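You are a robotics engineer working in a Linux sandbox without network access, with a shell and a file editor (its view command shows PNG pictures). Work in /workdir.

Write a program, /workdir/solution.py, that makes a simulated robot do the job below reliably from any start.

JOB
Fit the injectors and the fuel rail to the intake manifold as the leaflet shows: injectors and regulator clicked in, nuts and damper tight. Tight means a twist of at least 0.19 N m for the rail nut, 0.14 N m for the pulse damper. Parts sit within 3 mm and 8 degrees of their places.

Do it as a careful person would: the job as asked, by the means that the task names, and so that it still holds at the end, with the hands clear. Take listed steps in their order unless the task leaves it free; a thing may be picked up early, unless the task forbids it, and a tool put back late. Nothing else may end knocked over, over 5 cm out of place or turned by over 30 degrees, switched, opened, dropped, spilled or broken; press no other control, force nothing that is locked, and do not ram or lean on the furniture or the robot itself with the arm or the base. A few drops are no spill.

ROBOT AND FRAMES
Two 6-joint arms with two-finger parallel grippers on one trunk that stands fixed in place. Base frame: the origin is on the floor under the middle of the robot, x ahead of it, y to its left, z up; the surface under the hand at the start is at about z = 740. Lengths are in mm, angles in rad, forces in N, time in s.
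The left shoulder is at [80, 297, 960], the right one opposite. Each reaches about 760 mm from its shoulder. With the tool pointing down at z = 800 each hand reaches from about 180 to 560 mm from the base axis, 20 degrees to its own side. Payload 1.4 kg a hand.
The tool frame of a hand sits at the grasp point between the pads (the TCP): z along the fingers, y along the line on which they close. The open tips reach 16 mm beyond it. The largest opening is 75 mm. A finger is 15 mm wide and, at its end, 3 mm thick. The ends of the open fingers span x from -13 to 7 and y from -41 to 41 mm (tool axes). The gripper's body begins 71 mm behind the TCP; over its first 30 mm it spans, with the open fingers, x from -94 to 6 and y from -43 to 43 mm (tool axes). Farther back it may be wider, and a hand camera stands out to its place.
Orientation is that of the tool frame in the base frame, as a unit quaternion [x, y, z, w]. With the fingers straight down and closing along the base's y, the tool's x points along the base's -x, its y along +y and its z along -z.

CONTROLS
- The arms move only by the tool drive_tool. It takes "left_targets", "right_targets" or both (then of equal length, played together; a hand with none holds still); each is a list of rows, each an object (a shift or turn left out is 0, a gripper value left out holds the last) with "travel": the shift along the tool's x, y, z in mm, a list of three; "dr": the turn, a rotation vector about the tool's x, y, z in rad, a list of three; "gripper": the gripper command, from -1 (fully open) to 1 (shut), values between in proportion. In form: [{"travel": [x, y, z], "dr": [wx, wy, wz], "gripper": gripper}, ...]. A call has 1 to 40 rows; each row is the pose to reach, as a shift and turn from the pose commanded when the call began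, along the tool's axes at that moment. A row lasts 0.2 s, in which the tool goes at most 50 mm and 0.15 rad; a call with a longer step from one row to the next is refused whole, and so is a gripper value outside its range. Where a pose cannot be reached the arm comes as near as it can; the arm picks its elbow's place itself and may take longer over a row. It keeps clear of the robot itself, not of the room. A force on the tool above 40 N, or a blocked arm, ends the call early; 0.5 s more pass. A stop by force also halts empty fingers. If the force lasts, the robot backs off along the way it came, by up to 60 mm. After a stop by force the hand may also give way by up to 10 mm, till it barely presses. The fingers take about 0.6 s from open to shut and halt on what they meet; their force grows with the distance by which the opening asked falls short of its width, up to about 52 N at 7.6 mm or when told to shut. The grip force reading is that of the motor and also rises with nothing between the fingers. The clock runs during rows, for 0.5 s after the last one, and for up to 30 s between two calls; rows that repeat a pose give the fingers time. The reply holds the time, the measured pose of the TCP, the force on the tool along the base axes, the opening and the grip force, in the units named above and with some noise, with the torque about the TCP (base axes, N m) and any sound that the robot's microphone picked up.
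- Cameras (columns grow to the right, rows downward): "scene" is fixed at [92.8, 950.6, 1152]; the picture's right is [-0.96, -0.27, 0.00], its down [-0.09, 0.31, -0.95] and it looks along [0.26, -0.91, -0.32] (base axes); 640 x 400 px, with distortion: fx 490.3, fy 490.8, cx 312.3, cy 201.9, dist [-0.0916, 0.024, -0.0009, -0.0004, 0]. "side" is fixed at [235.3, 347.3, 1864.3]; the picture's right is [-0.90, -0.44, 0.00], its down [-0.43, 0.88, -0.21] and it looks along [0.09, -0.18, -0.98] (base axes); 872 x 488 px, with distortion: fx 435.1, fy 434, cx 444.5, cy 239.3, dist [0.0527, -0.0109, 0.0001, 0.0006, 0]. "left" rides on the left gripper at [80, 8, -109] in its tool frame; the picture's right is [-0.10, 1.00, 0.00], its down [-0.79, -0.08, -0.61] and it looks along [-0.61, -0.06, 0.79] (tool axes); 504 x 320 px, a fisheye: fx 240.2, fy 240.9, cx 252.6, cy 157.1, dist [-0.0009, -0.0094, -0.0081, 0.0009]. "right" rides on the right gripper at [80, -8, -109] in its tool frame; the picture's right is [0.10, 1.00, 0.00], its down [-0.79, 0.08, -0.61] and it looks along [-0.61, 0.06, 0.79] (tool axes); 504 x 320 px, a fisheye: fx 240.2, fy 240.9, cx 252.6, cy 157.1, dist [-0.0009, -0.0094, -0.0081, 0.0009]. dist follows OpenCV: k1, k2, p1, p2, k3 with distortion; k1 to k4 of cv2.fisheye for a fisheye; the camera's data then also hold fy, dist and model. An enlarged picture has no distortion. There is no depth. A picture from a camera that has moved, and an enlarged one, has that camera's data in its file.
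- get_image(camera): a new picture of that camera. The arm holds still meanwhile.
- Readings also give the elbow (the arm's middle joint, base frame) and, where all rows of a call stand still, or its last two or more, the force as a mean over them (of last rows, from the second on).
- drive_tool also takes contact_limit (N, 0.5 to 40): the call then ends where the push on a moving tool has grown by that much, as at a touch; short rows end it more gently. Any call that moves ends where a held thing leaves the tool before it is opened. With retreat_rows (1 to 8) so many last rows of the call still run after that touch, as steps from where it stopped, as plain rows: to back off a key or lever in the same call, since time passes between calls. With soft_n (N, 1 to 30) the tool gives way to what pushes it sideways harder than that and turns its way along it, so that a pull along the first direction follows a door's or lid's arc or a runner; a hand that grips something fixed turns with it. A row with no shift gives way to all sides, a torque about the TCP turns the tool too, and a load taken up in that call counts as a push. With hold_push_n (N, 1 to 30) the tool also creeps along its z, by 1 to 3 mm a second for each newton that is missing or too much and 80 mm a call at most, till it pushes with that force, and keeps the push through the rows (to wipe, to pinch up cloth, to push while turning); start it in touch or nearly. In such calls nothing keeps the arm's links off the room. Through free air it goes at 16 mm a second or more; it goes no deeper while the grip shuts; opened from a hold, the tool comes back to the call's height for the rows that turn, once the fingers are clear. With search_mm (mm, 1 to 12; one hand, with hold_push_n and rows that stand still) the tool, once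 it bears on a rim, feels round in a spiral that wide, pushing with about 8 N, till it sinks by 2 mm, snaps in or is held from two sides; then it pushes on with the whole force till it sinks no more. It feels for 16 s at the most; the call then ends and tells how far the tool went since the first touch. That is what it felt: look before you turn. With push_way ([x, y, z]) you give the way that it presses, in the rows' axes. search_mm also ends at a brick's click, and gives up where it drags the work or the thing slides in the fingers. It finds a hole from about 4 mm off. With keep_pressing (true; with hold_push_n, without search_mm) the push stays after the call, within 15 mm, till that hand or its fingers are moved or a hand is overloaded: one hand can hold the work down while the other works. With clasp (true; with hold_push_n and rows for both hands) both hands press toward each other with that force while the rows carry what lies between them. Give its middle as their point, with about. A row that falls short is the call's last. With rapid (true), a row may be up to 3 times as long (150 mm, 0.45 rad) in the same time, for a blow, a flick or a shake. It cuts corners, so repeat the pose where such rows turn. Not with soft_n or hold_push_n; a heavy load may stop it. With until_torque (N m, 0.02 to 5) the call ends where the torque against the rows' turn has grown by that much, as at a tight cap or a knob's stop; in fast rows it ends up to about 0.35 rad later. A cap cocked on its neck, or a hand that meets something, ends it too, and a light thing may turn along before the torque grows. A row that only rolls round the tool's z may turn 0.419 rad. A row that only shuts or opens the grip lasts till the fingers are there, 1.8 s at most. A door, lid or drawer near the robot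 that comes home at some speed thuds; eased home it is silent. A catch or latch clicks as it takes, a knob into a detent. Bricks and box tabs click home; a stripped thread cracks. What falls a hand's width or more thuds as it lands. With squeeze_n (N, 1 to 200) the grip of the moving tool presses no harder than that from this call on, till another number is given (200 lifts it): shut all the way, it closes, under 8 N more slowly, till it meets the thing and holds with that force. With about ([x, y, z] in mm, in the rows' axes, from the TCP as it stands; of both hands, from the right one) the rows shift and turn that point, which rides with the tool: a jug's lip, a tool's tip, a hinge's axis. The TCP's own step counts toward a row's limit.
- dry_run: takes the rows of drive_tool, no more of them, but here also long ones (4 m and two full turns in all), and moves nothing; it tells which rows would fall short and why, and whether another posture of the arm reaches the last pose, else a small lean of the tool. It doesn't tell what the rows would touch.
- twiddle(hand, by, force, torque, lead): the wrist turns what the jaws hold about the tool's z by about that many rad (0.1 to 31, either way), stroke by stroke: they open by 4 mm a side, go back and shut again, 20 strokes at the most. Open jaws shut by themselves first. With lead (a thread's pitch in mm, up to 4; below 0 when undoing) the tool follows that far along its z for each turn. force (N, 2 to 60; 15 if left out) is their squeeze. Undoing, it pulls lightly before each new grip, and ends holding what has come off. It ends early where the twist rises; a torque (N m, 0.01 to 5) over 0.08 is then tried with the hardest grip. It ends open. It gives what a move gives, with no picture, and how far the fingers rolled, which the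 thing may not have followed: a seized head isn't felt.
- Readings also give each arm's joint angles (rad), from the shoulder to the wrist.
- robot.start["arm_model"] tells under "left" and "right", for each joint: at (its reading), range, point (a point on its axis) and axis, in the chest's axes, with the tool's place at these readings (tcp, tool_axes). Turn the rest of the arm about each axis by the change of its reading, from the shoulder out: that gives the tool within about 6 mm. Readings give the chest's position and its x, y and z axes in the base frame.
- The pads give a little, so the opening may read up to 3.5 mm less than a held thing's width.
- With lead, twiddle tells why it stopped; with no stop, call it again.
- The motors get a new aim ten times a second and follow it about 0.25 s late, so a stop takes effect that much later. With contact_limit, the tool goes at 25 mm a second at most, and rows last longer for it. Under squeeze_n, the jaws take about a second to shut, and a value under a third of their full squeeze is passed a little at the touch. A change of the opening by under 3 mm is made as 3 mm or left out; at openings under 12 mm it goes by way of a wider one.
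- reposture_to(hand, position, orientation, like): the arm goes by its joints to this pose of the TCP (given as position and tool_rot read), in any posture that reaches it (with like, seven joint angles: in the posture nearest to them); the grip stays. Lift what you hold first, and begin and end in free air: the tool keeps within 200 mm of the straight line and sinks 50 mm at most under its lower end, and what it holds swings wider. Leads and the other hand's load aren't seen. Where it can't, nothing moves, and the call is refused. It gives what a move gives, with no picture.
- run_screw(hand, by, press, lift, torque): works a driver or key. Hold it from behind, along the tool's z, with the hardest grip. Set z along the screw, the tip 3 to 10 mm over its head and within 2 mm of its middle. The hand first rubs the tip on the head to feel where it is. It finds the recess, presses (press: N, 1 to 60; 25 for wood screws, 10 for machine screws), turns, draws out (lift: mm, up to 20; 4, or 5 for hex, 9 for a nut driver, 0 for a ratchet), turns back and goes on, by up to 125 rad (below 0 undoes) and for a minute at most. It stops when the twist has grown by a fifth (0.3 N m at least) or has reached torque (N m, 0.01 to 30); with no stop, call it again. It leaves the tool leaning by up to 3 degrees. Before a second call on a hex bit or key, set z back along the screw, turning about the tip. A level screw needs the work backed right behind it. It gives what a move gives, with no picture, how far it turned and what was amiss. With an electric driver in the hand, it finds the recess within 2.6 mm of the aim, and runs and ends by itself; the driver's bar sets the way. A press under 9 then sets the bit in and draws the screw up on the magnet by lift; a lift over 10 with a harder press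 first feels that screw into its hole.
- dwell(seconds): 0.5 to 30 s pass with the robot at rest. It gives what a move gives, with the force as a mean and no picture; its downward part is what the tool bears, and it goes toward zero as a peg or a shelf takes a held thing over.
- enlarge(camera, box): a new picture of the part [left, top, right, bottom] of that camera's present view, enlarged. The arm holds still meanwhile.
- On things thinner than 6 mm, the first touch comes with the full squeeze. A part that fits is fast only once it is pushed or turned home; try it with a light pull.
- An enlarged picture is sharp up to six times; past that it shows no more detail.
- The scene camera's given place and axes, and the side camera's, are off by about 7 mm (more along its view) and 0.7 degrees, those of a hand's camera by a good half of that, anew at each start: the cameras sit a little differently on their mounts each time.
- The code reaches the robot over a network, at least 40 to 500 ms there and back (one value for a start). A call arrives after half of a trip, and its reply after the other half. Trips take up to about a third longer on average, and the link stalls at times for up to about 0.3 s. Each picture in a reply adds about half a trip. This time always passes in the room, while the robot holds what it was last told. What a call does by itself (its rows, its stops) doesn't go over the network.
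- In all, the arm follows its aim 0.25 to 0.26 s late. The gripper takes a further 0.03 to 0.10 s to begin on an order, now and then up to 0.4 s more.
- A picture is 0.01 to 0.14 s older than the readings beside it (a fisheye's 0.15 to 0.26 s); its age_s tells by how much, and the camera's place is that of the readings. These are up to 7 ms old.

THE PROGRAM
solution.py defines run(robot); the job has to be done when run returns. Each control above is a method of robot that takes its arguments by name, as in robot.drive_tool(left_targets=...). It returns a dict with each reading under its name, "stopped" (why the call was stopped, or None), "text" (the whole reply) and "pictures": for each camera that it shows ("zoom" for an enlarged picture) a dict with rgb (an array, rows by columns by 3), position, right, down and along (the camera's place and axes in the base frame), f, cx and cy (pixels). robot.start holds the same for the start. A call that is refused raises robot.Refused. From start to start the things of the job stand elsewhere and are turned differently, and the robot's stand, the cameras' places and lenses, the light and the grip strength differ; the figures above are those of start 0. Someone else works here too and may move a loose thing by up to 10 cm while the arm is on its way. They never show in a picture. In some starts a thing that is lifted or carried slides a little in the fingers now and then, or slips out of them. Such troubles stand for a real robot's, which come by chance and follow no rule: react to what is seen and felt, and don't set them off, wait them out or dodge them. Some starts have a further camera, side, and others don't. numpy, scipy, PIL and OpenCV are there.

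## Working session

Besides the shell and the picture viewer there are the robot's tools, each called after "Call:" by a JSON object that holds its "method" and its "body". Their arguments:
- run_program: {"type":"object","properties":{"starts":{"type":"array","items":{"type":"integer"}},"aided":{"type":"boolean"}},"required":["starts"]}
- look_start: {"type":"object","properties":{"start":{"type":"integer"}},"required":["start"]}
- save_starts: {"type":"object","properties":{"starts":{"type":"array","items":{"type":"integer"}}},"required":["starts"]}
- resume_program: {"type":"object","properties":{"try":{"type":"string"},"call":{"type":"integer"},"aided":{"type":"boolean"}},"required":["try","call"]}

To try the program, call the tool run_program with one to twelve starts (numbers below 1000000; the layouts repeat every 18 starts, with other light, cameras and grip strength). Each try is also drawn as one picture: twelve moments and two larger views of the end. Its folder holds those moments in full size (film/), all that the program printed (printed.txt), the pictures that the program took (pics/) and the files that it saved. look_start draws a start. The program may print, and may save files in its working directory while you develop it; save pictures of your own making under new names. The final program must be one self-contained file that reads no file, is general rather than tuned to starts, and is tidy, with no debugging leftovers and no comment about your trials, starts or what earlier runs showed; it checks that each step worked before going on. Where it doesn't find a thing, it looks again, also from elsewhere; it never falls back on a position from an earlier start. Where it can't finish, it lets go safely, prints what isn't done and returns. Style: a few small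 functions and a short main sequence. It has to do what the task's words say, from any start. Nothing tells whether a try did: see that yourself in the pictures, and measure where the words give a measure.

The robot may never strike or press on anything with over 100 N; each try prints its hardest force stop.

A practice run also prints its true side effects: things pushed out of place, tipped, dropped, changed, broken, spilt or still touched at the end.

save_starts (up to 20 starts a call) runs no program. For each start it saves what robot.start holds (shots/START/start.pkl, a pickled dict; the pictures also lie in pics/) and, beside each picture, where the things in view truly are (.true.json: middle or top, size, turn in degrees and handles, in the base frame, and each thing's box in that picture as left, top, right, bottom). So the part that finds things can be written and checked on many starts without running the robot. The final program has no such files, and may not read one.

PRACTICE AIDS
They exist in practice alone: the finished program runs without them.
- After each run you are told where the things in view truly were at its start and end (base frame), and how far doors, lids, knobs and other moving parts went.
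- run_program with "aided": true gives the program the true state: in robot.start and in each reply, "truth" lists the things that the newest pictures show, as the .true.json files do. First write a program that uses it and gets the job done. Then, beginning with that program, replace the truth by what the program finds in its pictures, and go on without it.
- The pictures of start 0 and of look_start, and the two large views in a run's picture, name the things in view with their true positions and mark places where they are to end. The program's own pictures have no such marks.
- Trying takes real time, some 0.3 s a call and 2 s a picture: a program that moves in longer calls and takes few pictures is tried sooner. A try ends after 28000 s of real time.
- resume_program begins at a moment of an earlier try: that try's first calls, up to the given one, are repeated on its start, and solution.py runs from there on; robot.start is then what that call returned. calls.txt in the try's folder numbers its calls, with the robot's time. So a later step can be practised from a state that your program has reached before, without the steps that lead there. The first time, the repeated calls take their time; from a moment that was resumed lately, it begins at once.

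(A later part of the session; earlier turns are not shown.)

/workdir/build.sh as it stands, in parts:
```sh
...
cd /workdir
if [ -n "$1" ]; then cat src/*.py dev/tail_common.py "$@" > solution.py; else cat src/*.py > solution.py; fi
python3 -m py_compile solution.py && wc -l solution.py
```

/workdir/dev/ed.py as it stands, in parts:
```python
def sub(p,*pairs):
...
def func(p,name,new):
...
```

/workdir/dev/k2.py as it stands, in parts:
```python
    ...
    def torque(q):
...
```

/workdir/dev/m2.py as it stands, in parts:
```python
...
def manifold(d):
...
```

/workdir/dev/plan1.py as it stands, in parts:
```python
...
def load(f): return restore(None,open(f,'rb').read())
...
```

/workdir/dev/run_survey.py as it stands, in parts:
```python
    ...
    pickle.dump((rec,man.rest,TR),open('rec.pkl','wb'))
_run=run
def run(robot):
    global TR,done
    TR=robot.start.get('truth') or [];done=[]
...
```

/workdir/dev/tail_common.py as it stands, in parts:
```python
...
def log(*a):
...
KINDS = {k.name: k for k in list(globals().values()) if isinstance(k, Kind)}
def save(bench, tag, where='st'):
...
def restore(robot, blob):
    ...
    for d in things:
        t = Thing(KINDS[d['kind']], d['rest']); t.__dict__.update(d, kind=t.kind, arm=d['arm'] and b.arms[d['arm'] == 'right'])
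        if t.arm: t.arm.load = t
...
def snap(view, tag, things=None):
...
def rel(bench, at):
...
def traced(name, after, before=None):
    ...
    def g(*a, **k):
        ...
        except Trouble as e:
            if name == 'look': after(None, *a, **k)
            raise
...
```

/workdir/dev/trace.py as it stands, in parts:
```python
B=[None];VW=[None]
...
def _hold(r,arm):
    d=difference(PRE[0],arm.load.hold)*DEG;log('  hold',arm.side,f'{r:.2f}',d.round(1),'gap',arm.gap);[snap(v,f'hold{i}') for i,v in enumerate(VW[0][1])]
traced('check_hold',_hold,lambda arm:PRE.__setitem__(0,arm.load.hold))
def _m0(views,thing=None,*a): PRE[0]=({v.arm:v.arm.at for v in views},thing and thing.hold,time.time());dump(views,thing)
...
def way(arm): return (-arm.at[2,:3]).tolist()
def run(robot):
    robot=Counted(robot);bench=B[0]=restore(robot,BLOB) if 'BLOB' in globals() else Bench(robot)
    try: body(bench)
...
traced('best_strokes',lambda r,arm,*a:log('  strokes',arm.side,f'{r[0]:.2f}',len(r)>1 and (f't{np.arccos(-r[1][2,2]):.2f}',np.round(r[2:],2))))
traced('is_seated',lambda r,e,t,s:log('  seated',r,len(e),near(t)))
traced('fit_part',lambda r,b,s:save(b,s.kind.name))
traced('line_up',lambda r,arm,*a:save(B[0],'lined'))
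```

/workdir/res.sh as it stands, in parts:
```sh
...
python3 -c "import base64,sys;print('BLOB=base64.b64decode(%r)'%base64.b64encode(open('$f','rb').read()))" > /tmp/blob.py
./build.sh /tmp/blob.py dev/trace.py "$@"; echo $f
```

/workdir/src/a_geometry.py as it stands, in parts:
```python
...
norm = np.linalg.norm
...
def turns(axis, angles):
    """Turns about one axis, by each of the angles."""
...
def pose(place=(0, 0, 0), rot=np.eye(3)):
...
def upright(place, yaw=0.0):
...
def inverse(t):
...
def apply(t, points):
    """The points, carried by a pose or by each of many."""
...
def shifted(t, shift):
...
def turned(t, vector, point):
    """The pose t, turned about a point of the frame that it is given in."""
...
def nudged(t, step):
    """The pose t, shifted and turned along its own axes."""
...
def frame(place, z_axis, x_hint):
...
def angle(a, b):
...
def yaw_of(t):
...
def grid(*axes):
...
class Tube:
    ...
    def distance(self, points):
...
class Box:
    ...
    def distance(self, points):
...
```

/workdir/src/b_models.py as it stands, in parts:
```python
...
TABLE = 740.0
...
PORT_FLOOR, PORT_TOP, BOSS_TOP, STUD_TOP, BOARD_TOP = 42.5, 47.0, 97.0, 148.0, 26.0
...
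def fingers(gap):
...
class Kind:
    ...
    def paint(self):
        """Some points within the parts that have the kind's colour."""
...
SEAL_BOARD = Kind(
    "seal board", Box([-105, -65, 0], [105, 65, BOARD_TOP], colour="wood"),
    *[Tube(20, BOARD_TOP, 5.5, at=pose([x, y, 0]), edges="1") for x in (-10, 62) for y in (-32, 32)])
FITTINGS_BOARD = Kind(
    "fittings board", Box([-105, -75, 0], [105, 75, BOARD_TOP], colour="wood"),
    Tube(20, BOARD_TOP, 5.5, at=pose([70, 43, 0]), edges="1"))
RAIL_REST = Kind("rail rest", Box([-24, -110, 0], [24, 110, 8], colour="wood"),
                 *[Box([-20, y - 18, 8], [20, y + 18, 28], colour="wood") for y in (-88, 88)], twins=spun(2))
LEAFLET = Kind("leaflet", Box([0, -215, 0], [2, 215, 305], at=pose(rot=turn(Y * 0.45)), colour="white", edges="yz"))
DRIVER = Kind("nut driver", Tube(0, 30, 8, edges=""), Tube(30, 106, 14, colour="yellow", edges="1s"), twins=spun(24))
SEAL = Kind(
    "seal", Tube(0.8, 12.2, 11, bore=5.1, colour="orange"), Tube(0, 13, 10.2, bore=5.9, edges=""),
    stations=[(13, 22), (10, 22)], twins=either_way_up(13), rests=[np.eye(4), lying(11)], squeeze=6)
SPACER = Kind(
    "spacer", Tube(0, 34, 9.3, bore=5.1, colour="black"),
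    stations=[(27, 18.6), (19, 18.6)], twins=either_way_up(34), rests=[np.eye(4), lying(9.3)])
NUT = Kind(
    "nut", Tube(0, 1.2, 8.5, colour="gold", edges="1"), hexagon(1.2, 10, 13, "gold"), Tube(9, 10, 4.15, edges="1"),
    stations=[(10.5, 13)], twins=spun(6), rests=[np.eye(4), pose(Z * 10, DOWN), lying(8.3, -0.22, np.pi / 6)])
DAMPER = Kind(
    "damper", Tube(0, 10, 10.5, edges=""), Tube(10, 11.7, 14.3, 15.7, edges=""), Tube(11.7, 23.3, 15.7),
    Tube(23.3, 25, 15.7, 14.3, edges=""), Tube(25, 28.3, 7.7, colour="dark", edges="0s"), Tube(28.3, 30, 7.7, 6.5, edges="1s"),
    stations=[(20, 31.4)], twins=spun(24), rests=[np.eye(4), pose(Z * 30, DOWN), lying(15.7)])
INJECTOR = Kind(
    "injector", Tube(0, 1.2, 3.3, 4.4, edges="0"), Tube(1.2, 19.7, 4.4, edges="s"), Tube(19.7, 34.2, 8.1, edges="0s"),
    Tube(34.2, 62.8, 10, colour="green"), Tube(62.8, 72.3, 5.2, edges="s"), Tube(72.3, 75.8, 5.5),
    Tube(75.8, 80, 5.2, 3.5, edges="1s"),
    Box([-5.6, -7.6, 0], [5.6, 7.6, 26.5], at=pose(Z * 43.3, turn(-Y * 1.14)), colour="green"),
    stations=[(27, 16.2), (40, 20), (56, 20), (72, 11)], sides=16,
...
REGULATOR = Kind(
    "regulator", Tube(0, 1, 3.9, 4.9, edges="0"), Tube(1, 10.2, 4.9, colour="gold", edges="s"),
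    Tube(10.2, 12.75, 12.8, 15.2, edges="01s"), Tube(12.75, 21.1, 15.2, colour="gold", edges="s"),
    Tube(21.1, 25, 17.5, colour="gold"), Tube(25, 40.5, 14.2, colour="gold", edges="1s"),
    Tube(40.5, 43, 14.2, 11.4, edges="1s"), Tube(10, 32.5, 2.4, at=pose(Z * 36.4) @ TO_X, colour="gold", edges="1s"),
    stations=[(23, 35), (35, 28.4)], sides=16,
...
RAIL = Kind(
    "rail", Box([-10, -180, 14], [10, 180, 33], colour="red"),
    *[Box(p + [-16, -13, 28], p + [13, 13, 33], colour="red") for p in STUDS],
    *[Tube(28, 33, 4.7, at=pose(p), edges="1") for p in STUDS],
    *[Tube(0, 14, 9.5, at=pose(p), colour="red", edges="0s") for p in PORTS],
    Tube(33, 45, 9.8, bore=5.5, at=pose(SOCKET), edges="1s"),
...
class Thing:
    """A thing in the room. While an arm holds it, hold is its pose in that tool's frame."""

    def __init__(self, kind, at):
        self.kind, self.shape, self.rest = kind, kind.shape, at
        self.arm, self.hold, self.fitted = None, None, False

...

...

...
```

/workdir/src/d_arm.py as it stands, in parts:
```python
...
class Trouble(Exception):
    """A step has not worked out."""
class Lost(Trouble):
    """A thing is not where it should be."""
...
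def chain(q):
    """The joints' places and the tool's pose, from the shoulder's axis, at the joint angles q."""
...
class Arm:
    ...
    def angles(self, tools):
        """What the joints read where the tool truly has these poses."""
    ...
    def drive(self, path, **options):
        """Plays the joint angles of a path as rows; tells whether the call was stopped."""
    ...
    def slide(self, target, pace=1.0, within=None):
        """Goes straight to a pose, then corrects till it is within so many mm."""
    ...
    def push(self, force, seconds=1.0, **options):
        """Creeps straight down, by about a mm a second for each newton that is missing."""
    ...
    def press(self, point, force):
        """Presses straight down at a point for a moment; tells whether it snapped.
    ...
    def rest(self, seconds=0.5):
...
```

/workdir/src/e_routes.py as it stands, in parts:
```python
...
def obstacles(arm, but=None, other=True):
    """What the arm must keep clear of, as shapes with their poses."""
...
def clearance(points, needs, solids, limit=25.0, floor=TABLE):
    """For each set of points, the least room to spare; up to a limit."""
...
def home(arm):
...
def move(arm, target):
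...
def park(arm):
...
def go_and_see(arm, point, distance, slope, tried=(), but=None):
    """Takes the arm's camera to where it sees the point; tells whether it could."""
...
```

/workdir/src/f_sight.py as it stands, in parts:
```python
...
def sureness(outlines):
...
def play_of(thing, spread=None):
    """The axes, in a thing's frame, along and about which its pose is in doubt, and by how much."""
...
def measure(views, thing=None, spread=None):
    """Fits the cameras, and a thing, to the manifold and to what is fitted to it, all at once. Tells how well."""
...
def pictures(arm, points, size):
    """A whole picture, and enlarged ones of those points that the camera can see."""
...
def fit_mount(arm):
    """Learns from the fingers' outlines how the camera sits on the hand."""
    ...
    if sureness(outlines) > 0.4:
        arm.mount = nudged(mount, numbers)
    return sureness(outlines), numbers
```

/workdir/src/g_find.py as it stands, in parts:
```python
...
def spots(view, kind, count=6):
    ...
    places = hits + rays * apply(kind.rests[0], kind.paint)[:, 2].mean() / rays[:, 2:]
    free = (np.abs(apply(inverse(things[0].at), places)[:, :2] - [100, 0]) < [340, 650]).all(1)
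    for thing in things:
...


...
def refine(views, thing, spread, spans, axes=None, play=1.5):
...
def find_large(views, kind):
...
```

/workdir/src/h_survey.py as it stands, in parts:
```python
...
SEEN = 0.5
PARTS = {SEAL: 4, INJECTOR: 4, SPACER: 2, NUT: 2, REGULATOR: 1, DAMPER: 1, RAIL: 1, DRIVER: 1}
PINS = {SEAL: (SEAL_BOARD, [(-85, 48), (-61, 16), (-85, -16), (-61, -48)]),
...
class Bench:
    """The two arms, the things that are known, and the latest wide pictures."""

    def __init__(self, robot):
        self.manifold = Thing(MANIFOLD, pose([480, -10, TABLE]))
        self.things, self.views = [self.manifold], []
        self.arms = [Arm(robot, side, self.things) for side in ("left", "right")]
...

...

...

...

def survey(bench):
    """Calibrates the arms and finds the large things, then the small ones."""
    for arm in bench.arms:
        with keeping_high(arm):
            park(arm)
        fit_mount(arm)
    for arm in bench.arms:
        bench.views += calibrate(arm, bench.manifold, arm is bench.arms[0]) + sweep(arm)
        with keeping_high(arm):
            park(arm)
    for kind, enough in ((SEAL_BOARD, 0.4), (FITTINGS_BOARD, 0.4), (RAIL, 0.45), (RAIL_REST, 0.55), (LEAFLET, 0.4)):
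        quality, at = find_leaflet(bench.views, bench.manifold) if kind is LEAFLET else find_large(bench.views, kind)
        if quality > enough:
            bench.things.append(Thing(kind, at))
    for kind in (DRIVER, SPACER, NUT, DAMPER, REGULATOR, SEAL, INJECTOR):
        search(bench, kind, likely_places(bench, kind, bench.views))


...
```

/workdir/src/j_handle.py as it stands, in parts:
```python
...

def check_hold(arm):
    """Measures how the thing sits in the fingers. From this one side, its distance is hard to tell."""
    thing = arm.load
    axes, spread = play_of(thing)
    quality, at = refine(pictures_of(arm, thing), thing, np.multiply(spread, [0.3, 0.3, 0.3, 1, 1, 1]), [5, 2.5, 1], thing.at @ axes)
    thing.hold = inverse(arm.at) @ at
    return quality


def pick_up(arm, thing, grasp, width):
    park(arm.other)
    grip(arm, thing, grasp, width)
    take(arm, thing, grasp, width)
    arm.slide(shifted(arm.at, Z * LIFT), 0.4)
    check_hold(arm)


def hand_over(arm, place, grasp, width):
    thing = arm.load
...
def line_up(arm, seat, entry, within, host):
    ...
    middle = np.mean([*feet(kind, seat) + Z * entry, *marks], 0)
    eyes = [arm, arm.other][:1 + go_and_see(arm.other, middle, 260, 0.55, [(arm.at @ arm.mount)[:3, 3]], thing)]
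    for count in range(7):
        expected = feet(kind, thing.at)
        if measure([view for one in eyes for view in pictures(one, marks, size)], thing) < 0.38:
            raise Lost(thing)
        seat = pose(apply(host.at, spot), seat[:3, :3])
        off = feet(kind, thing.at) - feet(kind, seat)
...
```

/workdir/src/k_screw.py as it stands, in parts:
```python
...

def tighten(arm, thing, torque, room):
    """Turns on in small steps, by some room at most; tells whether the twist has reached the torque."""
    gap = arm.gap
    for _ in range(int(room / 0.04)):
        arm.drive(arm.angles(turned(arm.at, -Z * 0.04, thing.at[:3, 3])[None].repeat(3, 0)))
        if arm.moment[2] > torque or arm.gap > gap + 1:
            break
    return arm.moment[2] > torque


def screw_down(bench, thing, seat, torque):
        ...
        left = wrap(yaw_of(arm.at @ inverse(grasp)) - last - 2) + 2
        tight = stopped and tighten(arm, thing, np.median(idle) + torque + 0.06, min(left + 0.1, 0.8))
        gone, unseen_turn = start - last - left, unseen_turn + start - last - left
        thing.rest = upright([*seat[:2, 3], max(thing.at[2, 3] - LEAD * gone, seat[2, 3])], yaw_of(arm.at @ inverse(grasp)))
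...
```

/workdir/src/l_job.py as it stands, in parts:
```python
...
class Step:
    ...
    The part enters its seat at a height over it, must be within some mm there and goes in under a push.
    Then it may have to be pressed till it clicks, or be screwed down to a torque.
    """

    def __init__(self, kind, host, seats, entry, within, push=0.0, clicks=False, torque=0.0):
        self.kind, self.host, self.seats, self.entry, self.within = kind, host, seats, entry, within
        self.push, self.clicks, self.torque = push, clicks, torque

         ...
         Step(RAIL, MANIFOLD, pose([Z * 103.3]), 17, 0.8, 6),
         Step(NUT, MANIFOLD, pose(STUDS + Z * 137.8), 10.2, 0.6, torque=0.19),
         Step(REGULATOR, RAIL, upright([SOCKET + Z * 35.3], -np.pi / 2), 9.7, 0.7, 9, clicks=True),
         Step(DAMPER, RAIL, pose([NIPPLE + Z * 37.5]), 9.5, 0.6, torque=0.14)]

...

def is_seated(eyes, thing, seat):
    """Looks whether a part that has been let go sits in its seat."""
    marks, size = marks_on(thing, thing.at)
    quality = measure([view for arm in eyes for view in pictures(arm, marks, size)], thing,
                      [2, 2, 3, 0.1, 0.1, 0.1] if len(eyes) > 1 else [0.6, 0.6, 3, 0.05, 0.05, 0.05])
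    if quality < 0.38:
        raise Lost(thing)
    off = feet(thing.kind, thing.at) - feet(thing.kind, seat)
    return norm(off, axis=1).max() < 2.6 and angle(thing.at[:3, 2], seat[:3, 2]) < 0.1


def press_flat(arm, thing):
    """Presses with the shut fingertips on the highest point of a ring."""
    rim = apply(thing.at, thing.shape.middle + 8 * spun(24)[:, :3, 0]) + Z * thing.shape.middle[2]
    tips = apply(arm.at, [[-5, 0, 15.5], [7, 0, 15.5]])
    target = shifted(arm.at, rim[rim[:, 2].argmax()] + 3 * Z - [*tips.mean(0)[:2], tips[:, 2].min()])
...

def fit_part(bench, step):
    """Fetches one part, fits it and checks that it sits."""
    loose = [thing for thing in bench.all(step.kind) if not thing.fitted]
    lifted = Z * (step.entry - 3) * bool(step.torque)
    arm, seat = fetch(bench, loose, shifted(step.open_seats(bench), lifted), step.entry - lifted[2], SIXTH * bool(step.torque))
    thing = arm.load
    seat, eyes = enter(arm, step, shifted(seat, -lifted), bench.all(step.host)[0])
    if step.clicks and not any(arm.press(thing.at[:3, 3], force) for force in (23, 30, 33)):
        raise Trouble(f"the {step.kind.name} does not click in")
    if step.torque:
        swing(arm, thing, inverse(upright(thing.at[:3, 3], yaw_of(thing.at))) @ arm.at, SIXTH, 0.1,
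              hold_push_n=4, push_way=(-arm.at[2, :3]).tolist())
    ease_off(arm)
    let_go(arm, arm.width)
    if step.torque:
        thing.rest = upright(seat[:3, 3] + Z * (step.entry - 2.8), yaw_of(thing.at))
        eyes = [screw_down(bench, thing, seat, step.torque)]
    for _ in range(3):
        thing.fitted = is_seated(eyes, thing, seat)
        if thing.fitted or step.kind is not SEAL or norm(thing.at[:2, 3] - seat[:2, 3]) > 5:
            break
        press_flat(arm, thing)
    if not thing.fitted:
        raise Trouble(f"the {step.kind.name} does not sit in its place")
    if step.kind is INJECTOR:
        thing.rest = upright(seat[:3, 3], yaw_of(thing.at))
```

```bash
cd /workdir; python3 - <<'E'
import sys;sys.path.insert(0,'dev')
from ed import *
func('src/k_screw.py','tighten','''
def tighten(arm, thing, torque, room):
    """Turns on in small steps, by some room at most, till the twist is a torque. Returns the greatest twist."""
    gap, twists = arm.gap, [0]
    while len(twists) < room / 0.03 and max(twists) < torque and arm.gap < gap + 1:
        arm.drive(arm.angles(turned(arm.at, -Z * 0.03, thing.at[:3, 3])[None].repeat(3, 0)))
        twists.append(arm.moment[2])
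    return max(twists)
''')
sub('src/k_screw.py',("        tight = stopped and tighten(arm, thing, np.median(idle) + torque + 0.06, min(left + 0.1, 0.8))\n",
"        needed = np.median(idle) + torque + 0.05\n        tight = stopped and tighten(arm, thing, needed + 0.09, min(left + 0.1, 0.7)) > needed\n"))
sub('src/l_job.py',("or be screwed down to a torque.","or be screwed down a length of thread to a torque."),
("clicks=False, torque=0.0):","clicks=False, thread=0.0, torque=0.0):"),
("self.push, self.clicks, self.torque = push, clicks, torque","self.push, self.clicks, self.thread, self.torque = push, clicks, thread, torque"),
("10.2, 0.6, torque=0.19","10.2, 0.6, thread=7.4, torque=0.19"),("9.5, 0.6, torque=0.14","9.5, 0.6, thread=4.2, torque=0.14"))
func('src/l_job.py','is_seated','''
def is_seated(eyes, thing, seat):
    """Looks with both hands' cameras whether a part that has been let go sits in its seat."""
    (marks, size), arm = marks_on(thing, thing.at), eyes[0]
    tried = [(one.at @ one.mount)[:3, 3] for one in eyes]
    for attempt in range(3):
        if attempt or len(eyes) < 2:
            eyes = [arm, arm.other][:1 + go_and_see(arm.other, marks.mean(0), 260, 0.6, tried, thing)]
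            tried.append((arm.other.at @ arm.other.mount)[:3, 3])
        slack = 0.1 + 0.1 * attempt
        if measure([view for one in eyes for view in pictures(one, marks, size)], thing, [2, 2, 3, slack, slack, 0.05]) > 0.38:
            off = feet(thing.kind, thing.at) - feet(thing.kind, seat)
            return norm(off, axis=1).max() < 2.6 and angle(thing.at[:3, 2], seat[:3, 2]) < 0.1
    raise Lost(thing)
''')
func('src/l_job.py','fit_part','''
def fit_part(bench, step):
    """Fetches one part, fits it and checks that it sits."""
    loose = [thing for thing in bench.all(step.kind) if not thing.fitted]
    seats = shifted(step.open_seats(bench), Z * step.thread)
    arm, seat = fetch(bench, loose, seats, step.entry - step.thread, SIXTH * bool(step.thread))
    thing = arm.load
    seat, eyes = enter(arm, step, shifted(seat, -Z * step.thread), bench.all(step.host)[0])
    thing.sunk = step.entry
    if step.clicks and not any(arm.press(thing.at[:3, 3], force) for force in (23, 30, 33)):
        raise Trouble(f"the {step.kind.name} does not click in")
    if step.thread:
        swing(arm, thing, inverse(upright(thing.at[:3, 3], yaw_of(thing.at))) @ arm.at, SIXTH, 0.1,
              hold_push_n=4, push_way=(-arm.at[2, :3]).tolist())
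    ease_off(arm)
    let_go(arm, arm.width)
    if step.thread:
        thing.rest = upright(seat[:3, 3] + Z * step.thread, yaw_of(thing.at))
        eyes = [screw_down(bench, thing, seat, step.torque)]
    for _ in range(3):
        thing.fitted = is_seated(eyes, thing, seat) or step.clicks
        if thing.fitted or step.kind is not SEAL or norm(thing.at[:2, 3] - seat[:2, 3]) > 5:
            break
        press_flat(arm, thing)
    if not thing.fitted:
        raise Trouble(f"the {step.kind.name} does not sit in its place")
    if step.kind is INJECTOR:
        thing.rest = upright(seat[:3, 3], yaw_of(thing.at))
''')
sub('src/b_models.py',("self.arm, self.hold, self.fitted = None, None, False","self.arm, self.hold, self.fitted, self.sunk = None, None, False, 0.0"),
('''While an arm holds it, hold is its pose in that tool's frame."""''','''While an arm holds it, hold is its pose in that tool's frame.

    Sunk is how far it must rise to be out of a seat.
    """'''))
sub('src/j_handle.py',('''    arm.slide(shifted(arm.at, Z * LIFT), 0.4)
    check_hold(arm)
''','''    lift(arm)
    check_hold(arm)
'''),('''def pick_up(''','''def lift(arm):
    arm.slide(shifted(arm.at, Z * (LIFT + arm.load.sunk)), 0.4)
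    arm.load.sunk = 0.0


def pick_up('''),
('''    eyes = [arm, arm.other][:1 + go_and_see(arm.other, middle, 260, 0.55, [(arm.at @ arm.mount)[:3, 3]], thing)]
    for count in range(7):
        expected = feet(kind, thing.at)
        if measure([view for one in eyes for view in pictures(one, marks, size)], thing) < 0.38:
            raise Lost(thing)
''','''    tried = [(arm.at @ arm.mount)[:3, 3]]
    eyes = [arm, arm.other][:1 + go_and_see(arm.other, middle, 260, 0.55, tried, thing)]
    for count in range(8):
        expected = feet(kind, thing.at)
        while measure([view for one in eyes for view in pictures(one, marks, size)], thing) < 0.38:
            tried.append((arm.other.at @ arm.other.mount)[:3, 3])
            if len(tried) > 3 or arm.gap < 3 or not go_and_see(arm.other, middle, 240, 0.7, tried, thing):
                raise Lost(thing)
            check_hold(arm)
'''))
func('src/j_handle.py','check_hold','''
def check_hold(arm):
    """Measures how the thing sits in the fingers. From this one side, its distance is hard to tell."""
    thing, views = arm.load, pictures_of(arm, arm.load)
    (axes, spread), before = play_of(thing), thing.hold
    found = [refine(views, thing, np.multiply(spread, [0.3, 0.3, 0.3, 1, 1, 1]), [5, 2.5, 1], thing.at @ axes)]
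    if found[0][0] < SEEN and arm.gap > 3:
        for slip in np.random.default_rng(0).normal(0, spread, (14, 6)) * [2, 0, 2, 0, 4, 1]:
            thing.hold = before @ nudged(axes, slip) @ inverse(axes)
            quality, at = refine(views, thing, spread, [8, 4, 2, 1], thing.at @ axes)
            found.append((quality - 0.05, at))
    quality, at = max(found, key=lambda pair: pair[0])
    thing.hold = inverse(arm.at) @ at
    if arm.gap < 3 or quality < 0.25:
        thing.hold = before
        raise Lost(thing)
    return quality
''')
func('src/h_survey.py','survey','''
def survey(bench):
    """Calibrates the arms and finds the large things, then the small ones."""
    views = []
    for arm in bench.arms:
        with keeping_high(arm):
            park(arm)
        fit_mount(arm)
    for arm in bench.arms:
        views += calibrate(arm, bench.manifold, arm is bench.arms[0]) + sweep(arm)
        with keeping_high(arm):
            park(arm)
    for kind in LARGE:
        search(bench, kind, views)
    for kind in (DRIVER, SPACER, NUT, DAMPER, REGULATOR, SEAL, INJECTOR):
        search(bench, kind, views, on_pins(bench, kind))
''')
func('src/h_survey.py','likely_places','''
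def on_pins(bench, kind):
    """The places on the boards that are meant for things of the kind."""
    board_kind, pins = PINS.get(kind, (None, []))
    return [apply(board.at, [way * x, way * y, BOARD_TOP + kind.paint[:, 2].mean()]) for board in bench.all(board_kind)
            for way in np.sign(board.at[0, 0]) * np.array([1, -1]) for x, y in pins]


def likely_places(kind, views):
    """Where the colour of a kind shows, first where it does in most pictures."""
    seen = np.vstack([np.zeros((0, 3))] + [spots(view, kind) for view in views])
    for _ in range(8):
        if len(seen):
            near = norm(seen[:, None] - seen, axis=-1) < 25
            crowd = near[near.sum(1).argmax()]
            yield np.median(seen[crowd], 0)
            seen = seen[~crowd]
''')
func('src/h_survey.py','search','''
def search(bench, kind, views, places=()):
    """Finds things of the kind at some places or where wide pictures hint at them. Tells whether all are known."""
    if kind in LARGE:
        quality, at = find_leaflet(views, bench.manifold) if kind is LEAFLET else find_large(views, kind)
        bench.things += [Thing(kind, at)] if quality > LARGE[kind] else []
        return bool(bench.all(kind))
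    for place in itertools.chain(places, likely_places(kind, views)):
        if all(thing.shape.distance(apply(inverse(thing.at), [place]))[0] > 6 for thing in bench.all(kind)):
            quality, at = inspect(bench, kind, place)
            if quality > SEEN and all(norm(apply(at, kind.shape.middle) - thing.middle) > 10 for thing in bench.all(kind)):
                bench.things.append(Thing(kind, at))
        if len(bench.all(kind)) >= PARTS[kind]:
            return True
    return False


def look_for(bench, kind, near=None):
    """Looks for missing things of a kind: round a place, then all over the table, each time from other sides."""
    tried = []
    for slope in (1.3, 1.0, 0.8) if near is not None else ():
        for arm in bench.nearest_arms(near):
            park(arm.other)
            if view_from_above(arm, np.r_[near[:2], TABLE + 20], 300, slope, tried):
                views = pictures(arm, [np.r_[near[:2], TABLE + 20]], 300)
                tried.append(views[0].at[:3, 3])
                if search(bench, kind, views):
                    return
                break
    for slope, arm in itertools.product((1.0, 1.45, 0.7), bench.arms):
        park(arm.other)
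        if search(bench, kind, sweep(arm, slope), on_pins(bench, kind)):
            return
    raise Trouble(f"a {kind.name} is not to be found")
''')
sub('src/h_survey.py',("self.things, self.views = [self.manifold], []","self.things = [self.manifold]"),
('"""The two arms, the things that are known, and the latest wide pictures."""','"""The two arms and the things that are known."""'),
("PARTS = {","LARGE = {SEAL_BOARD: 0.4, FITTINGS_BOARD: 0.4, RAIL: 0.45, RAIL_REST: 0.5, LEAFLET: 0.4}\nPARTS = {"))
sub('src/f_sight.py',("        arm.mount = nudged(mount, numbers)\n    return sureness(outlines), numbers","        arm.mount = nudged(mount, numbers)"))
sub('src/g_find.py',("free = (np.abs(apply(inverse(things[0].at), places)[:, :2] - [100, 0]) < [340, 650]).all(1)","free = (np.abs(apply(inverse(things[0].at), places)[:, :2] - [115, 0]) < [325, 650]).all(1)"))
open('src/m_main.py','w').write('''

def put_away(bench, arm):
    """Lays what the hand holds on a free part of the table."""
    thing = arm.load
    places = apply(bench.manifold.at, grid(range(-160, 100, 30), range(-420, 421, 30), [0]))
    turnings = pose(rot=turns(Z, np.arange(12) * np.pi / 6) @ thing.at[:3, :3])
    turnings[:, :3, 3] = -apply(turnings, [thing.shape.middle])[:, 0]
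    turnings[:, 2, 3] += 12 - apply(turnings, thing.kind.skin)[..., 2].min(1)
    poses = (pose(places)[:, None] @ turnings).reshape(-1, 4, 4)
    tools = poses @ inverse(thing.hold)
    cost = effort(arm, thing, tools, round(arm.gap), LIFT) + np.abs(poses[:, 1, 3]) / 200
    room = clearance(apply(poses[cost < NEVER], thing.kind.skin), 0.0, obstacles(arm, other=False), 40, -np.inf)
    cost[cost < NEVER] += np.where(room > 3, 60 / np.maximum(room, 3), NEVER)
    if cost.min() == NEVER:
        raise Trouble(f"there is no room to lay the {thing.kind.name} down")
    park(arm.other)
    move(arm, tools[cost.argmin()])
    arm.push(3, 6)
    ease_off(arm)
    let_go(arm, arm.gap)


def recover(bench, trouble):
    """Frees the hands after a trouble. A thing that is lost is forgotten; returns where it was."""
    lost = trouble.thing if isinstance(trouble, Lost) else None
    for arm in bench.arms:
        arm.rest()
        if arm.load and arm.gap < 3:
            lost = arm.load
        if arm.load and arm.gap > 3 and arm.load.arm is arm:
            lift(arm)
        elif norm(arm.at[:3, 3] - home(arm)[:3, 3]) > 30:
            let_go(arm, max(arm.gap, 15))
    if lost and lost.arm:
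        put_away(bench, lost.arm)
    if lost in bench.things and not lost.fitted:
        bench.things.remove(lost)
        return lost.middle
    return None


def carry_out(bench, step):
    """Fits all the parts of a step, and tries again after a trouble."""
    near, troubles = None, 0
    while len(step.open_seats(bench)):
        try:
            if near is not None or all(thing.fitted for thing in bench.all(step.kind)):
                look_for(bench, step.kind, near)
            near = None
            fit_part(bench, step)
        except Trouble as trouble:
            print(f"Trouble: {trouble}.")
            troubles += 1
            if troubles > 8:
                raise
            near = recover(bench, trouble)


def clear_hands(bench):
    for arm in bench.arms:
        with contextlib.suppress(Trouble, arm.robot.Refused):
            if arm.load:
                put_away(bench, arm)
            park(arm)


def run(robot):
    bench, steps = Bench(robot), list(STEPS)
    try:
        survey(bench)
        while steps:
            carry_out(bench, steps[0])
            steps.pop(0)
    except (Trouble, robot.Refused) as trouble:
        print(f"Stopped: {trouble}. Not done: {', '.join(step.kind.name for step in steps)}.")
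    clear_hands(bench)
''')
sub('dev/trace.py',("def run(robot):\n","_run=run\ndef run(robot):\n"),
("traced('line_up',","""def _insp(r,bench,kind,place):
    log('inspect',kind.name,place.round(),f'{r[0]:.2f}',r[1] is not None and rel(bench,r[1]))
    if r[1] is not None: snap(LAST[0],f'insp_{kind.name}_{r[0]:.2f}',[Thing(kind,r[1])])
LAST=[None]
traced('close_view',lambda r,*a:r and LAST.__setitem__(0,r))
traced('inspect',_insp)
traced('find_large',lambda r,v,k:log('large',k.name,f'{r[0]:.2f}',r[1] is not None and rel(B[0],r[1])))
traced('find_leaflet',lambda r,v,k:log('large leaflet',f'{r[0]:.2f}',r[1] is not None and rel(B[0],r[1])))
def _sv(r,b):
    log('SURVEY',{k.name:len(b.all(k)) for k in [*PARTS,*LARGE] if len(b.all(k))!=PARTS.get(k,1)},b.manifold.at[:3,3]);save(b,'survey')
traced('survey',_sv)
def _rc(b,t): log('TROUBLE',t,''.join(f' <{f.name}' for f in traceback.extract_tb(t.__traceback__)[::-1] if f.name!='g'));save(b,'trouble')
traced('recover',lambda r,*a:log('recovered',r),_rc)
traced('look_for',lambda *a:0,lambda b,k,n=None:log('LOOK_FOR',k.name,n))
traced('put_away',lambda *a:0,lambda b,a:log('PUT_AWAY',a.side))
traced('set_down',lambda *a:0,lambda a,p:log('SET_DOWN',a.side,rel(B[0],p)))
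traced('press_flat',lambda *a:0,lambda a,p:log('PRESS_FLAT',a.side))
traced('line_up',"""),
("traced('fit_part',lambda r,b,s:save(b,s.kind.name))","traced('fit_part',lambda r,b,s:(save(b,s.kind.name),log('FITTED',s.kind.name,f'{b.arms[0].robot.t:.0f}s')))"),
("log('  hold',arm.side,f'{r:.2f}'","log('  hold',arm.side,f'{r or 0:.2f}'"))
sub('dev/tail_common.py',("if name == 'look'","if name in ('look', 'check_hold')"),("t = Thing(KINDS[d['kind']], d['rest']);","t = Thing(KINDS[d['kind']], d['rest']);"))
E
cat > dev/full.py <<'E'
def body(b):
    try:
        if 'BLOB' not in globals(): survey(b)
        for s in STEPS: carry_out(b,s)
        log('ALL DONE')
    except Trouble as t: log('GAVE UP',t);print('GAVE UP',t)
    clear_hands(b)
E
./build.sh dev/trace.py dev/full.py
```

```text
2113 solution.py
```

Call:
{"method": "run_program", "body": {"starts": [1], "aided": true}}

```text
start 1: the program ran to its end; ended at 927 s after 676 calls; force stops 0; side effects: none; picture: runs/031_start1/film.png
truly, at the start (base frame, mm): injector seal middle [406.0, 260.0, 772.0], turned -82.0 degrees; injector seal middle [434.0, 231.0, 772.0], turned -82.0 degrees; injector seal middle [415.0, 196.0, 772.0], turned -82.0 degrees; injector seal middle [443.0, 168.0, 772.0], turned -82.0 degrees; rail spacer middle [495.0, -345.0, 783.0], turned -95.0 degrees; rail spacer middle [491.0, -395.0, 783.0], turned -95.0 degrees; fuel rail middle [400.0, -143.0, 777.0], turned -93.0 degrees; fuel injector middle [647.0, 308.0, 749.0], turned -150.0 degrees; fuel injector middle [648.0, 103.0, 753.0], turned 64.0 degrees; fuel injector middle [541.0, 126.0, 749.0], turned -96.0 degrees; fuel injector middle [619.0, 198.0, 749.0], turned 154.0 degrees; rail nut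 middle [555.0, -350.0, 771.0], turned -95.0 degrees; rail nut middle [551.0, -399.0, 771.0], turned -95.0 degrees; pressure regulator middle [544.0, -523.0, 758.0], turned 27.0 degrees; pulse damper middle [517.0, -440.0, 781.0], turned -95.0 degrees; rail rest middle [385.0, -142.0, 754.0], turned -93.0 degrees
truly, at the end (base frame, mm): injector seal middle [525.0, 32.0, 789.0], turned -81.0 degrees; injector seal middle [525.0, -56.0, 789.0], turned -37.0 degrees; injector seal middle [430.0, -142.0, 751.0], turned 32.0 degrees; injector seal middle [525.0, -232.0, 789.0], turned 145.0 degrees; rail spacer middle [495.0, -345.0, 783.0], turned -95.0 degrees; rail spacer middle [491.0, -395.0, 783.0], turned -95.0 degrees; fuel rail middle [400.0, -143.0, 777.0], turned -93.0 degrees; fuel injector middle [647.0, 308.0, 749.0], turned -150.0 degrees; fuel injector middle [648.0, 103.0, 753.0], turned 64.0 degrees; fuel injector middle [541.0, 126.0, 749.0], turned -96.0 degrees; fuel injector middle [619.0, 198.0, 749.0], turned 154.0 degrees; rail nut middle [555.0, -350.0, 771.0], turned -95.0 degrees; rail nut middle [551.0, -399.0, 771.0], turned -95.0 degrees; pressure regulator middle [544.0, -523.0, 758.0], turned 27.0 degrees; pulse damper middle [517.0, -440.0, 781.0], turned -95.0 degrees; number three inlet cap middle [483.0, 460.0, 762.0], turned -90.0 degrees
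Trouble: the seal does not sit in its place.
Trouble: the seal does not sit in its place.
Trouble: there is no way to bring the seal to its place.
Trouble: there is no way to bring the seal to its place.
Trouble: there is no way to bring the seal to its place.
Trouble: there is no way to bring the seal to its place.
Trouble: there is no way to bring the seal to its place.
Trouble: there is no way to bring the seal to its place.
Trouble: there is no way to bring the seal to its place.
GAVE UP there is no way to bring the seal to its place
```

```bash
cd /workdir && wc -l src/*.py && ls runs/031_start1 && grep -n -E "SURVEY|TROUBLE|PRESS_FLAT|FITTED|LOOK_FOR|PUT_AWAY|SET_DOWN" runs/031_start1/log.txt | cut -c1-260 | head -60
```

```text
  247 src/a_geometry.py
  152 src/b_models.py
  131 src/c_view.py
  190 src/d_arm.py
  147 src/e_routes.py
  135 src/f_sight.py
  165 src/g_find.py
  206 src/h_survey.py
  152 src/i_plan.py
  169 src/j_handle.py
   74 src/k_screw.py
  114 src/l_job.py
   77 src/m_main.py
 1959 total
calls.txt
film
film.png
kv
log.txt
ov
pics
printed.txt
solution.py
st
31:[ 147   154] SURVEY {'injector': 3, 'rail rest': 0} [538.22 -97.26 740.  ]
47:[ 231   209] FITTED seal 375s
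63:[ 313   275] TROUBLE the seal does not sit in its place  <fit_part <carry_out
81:[ 416   339] PRESS_FLAT right
85:[ 428   345] FITTED seal 611s
101:[ 513   403] PRESS_FLAT right
105:[ 529   411] PRESS_FLAT right
109:[ 545   420] PRESS_FLAT right
111:[ 554   423] TROUBLE the seal does not sit in its place  <fit_part <carry_out
128:[ 638   478] FITTED seal 871s
129:[ 638   478] TROUBLE there is no way to bring the seal to its place  <fetch <fit_part <carry_out
131:[ 644   481] TROUBLE there is no way to bring the seal to its place  <fetch <fit_part <carry_out
133:[ 650   484] TROUBLE there is no way to bring the seal to its place  <fetch <fit_part <carry_out
135:[ 656   486] TROUBLE there is no way to bring the seal to its place  <fetch <fit_part <carry_out
137:[ 662   489] TROUBLE there is no way to bring the seal to its place  <fetch <fit_part <carry_out
139:[ 668   491] TROUBLE there is no way to bring the seal to its place  <fetch <fit_part <carry_out
```

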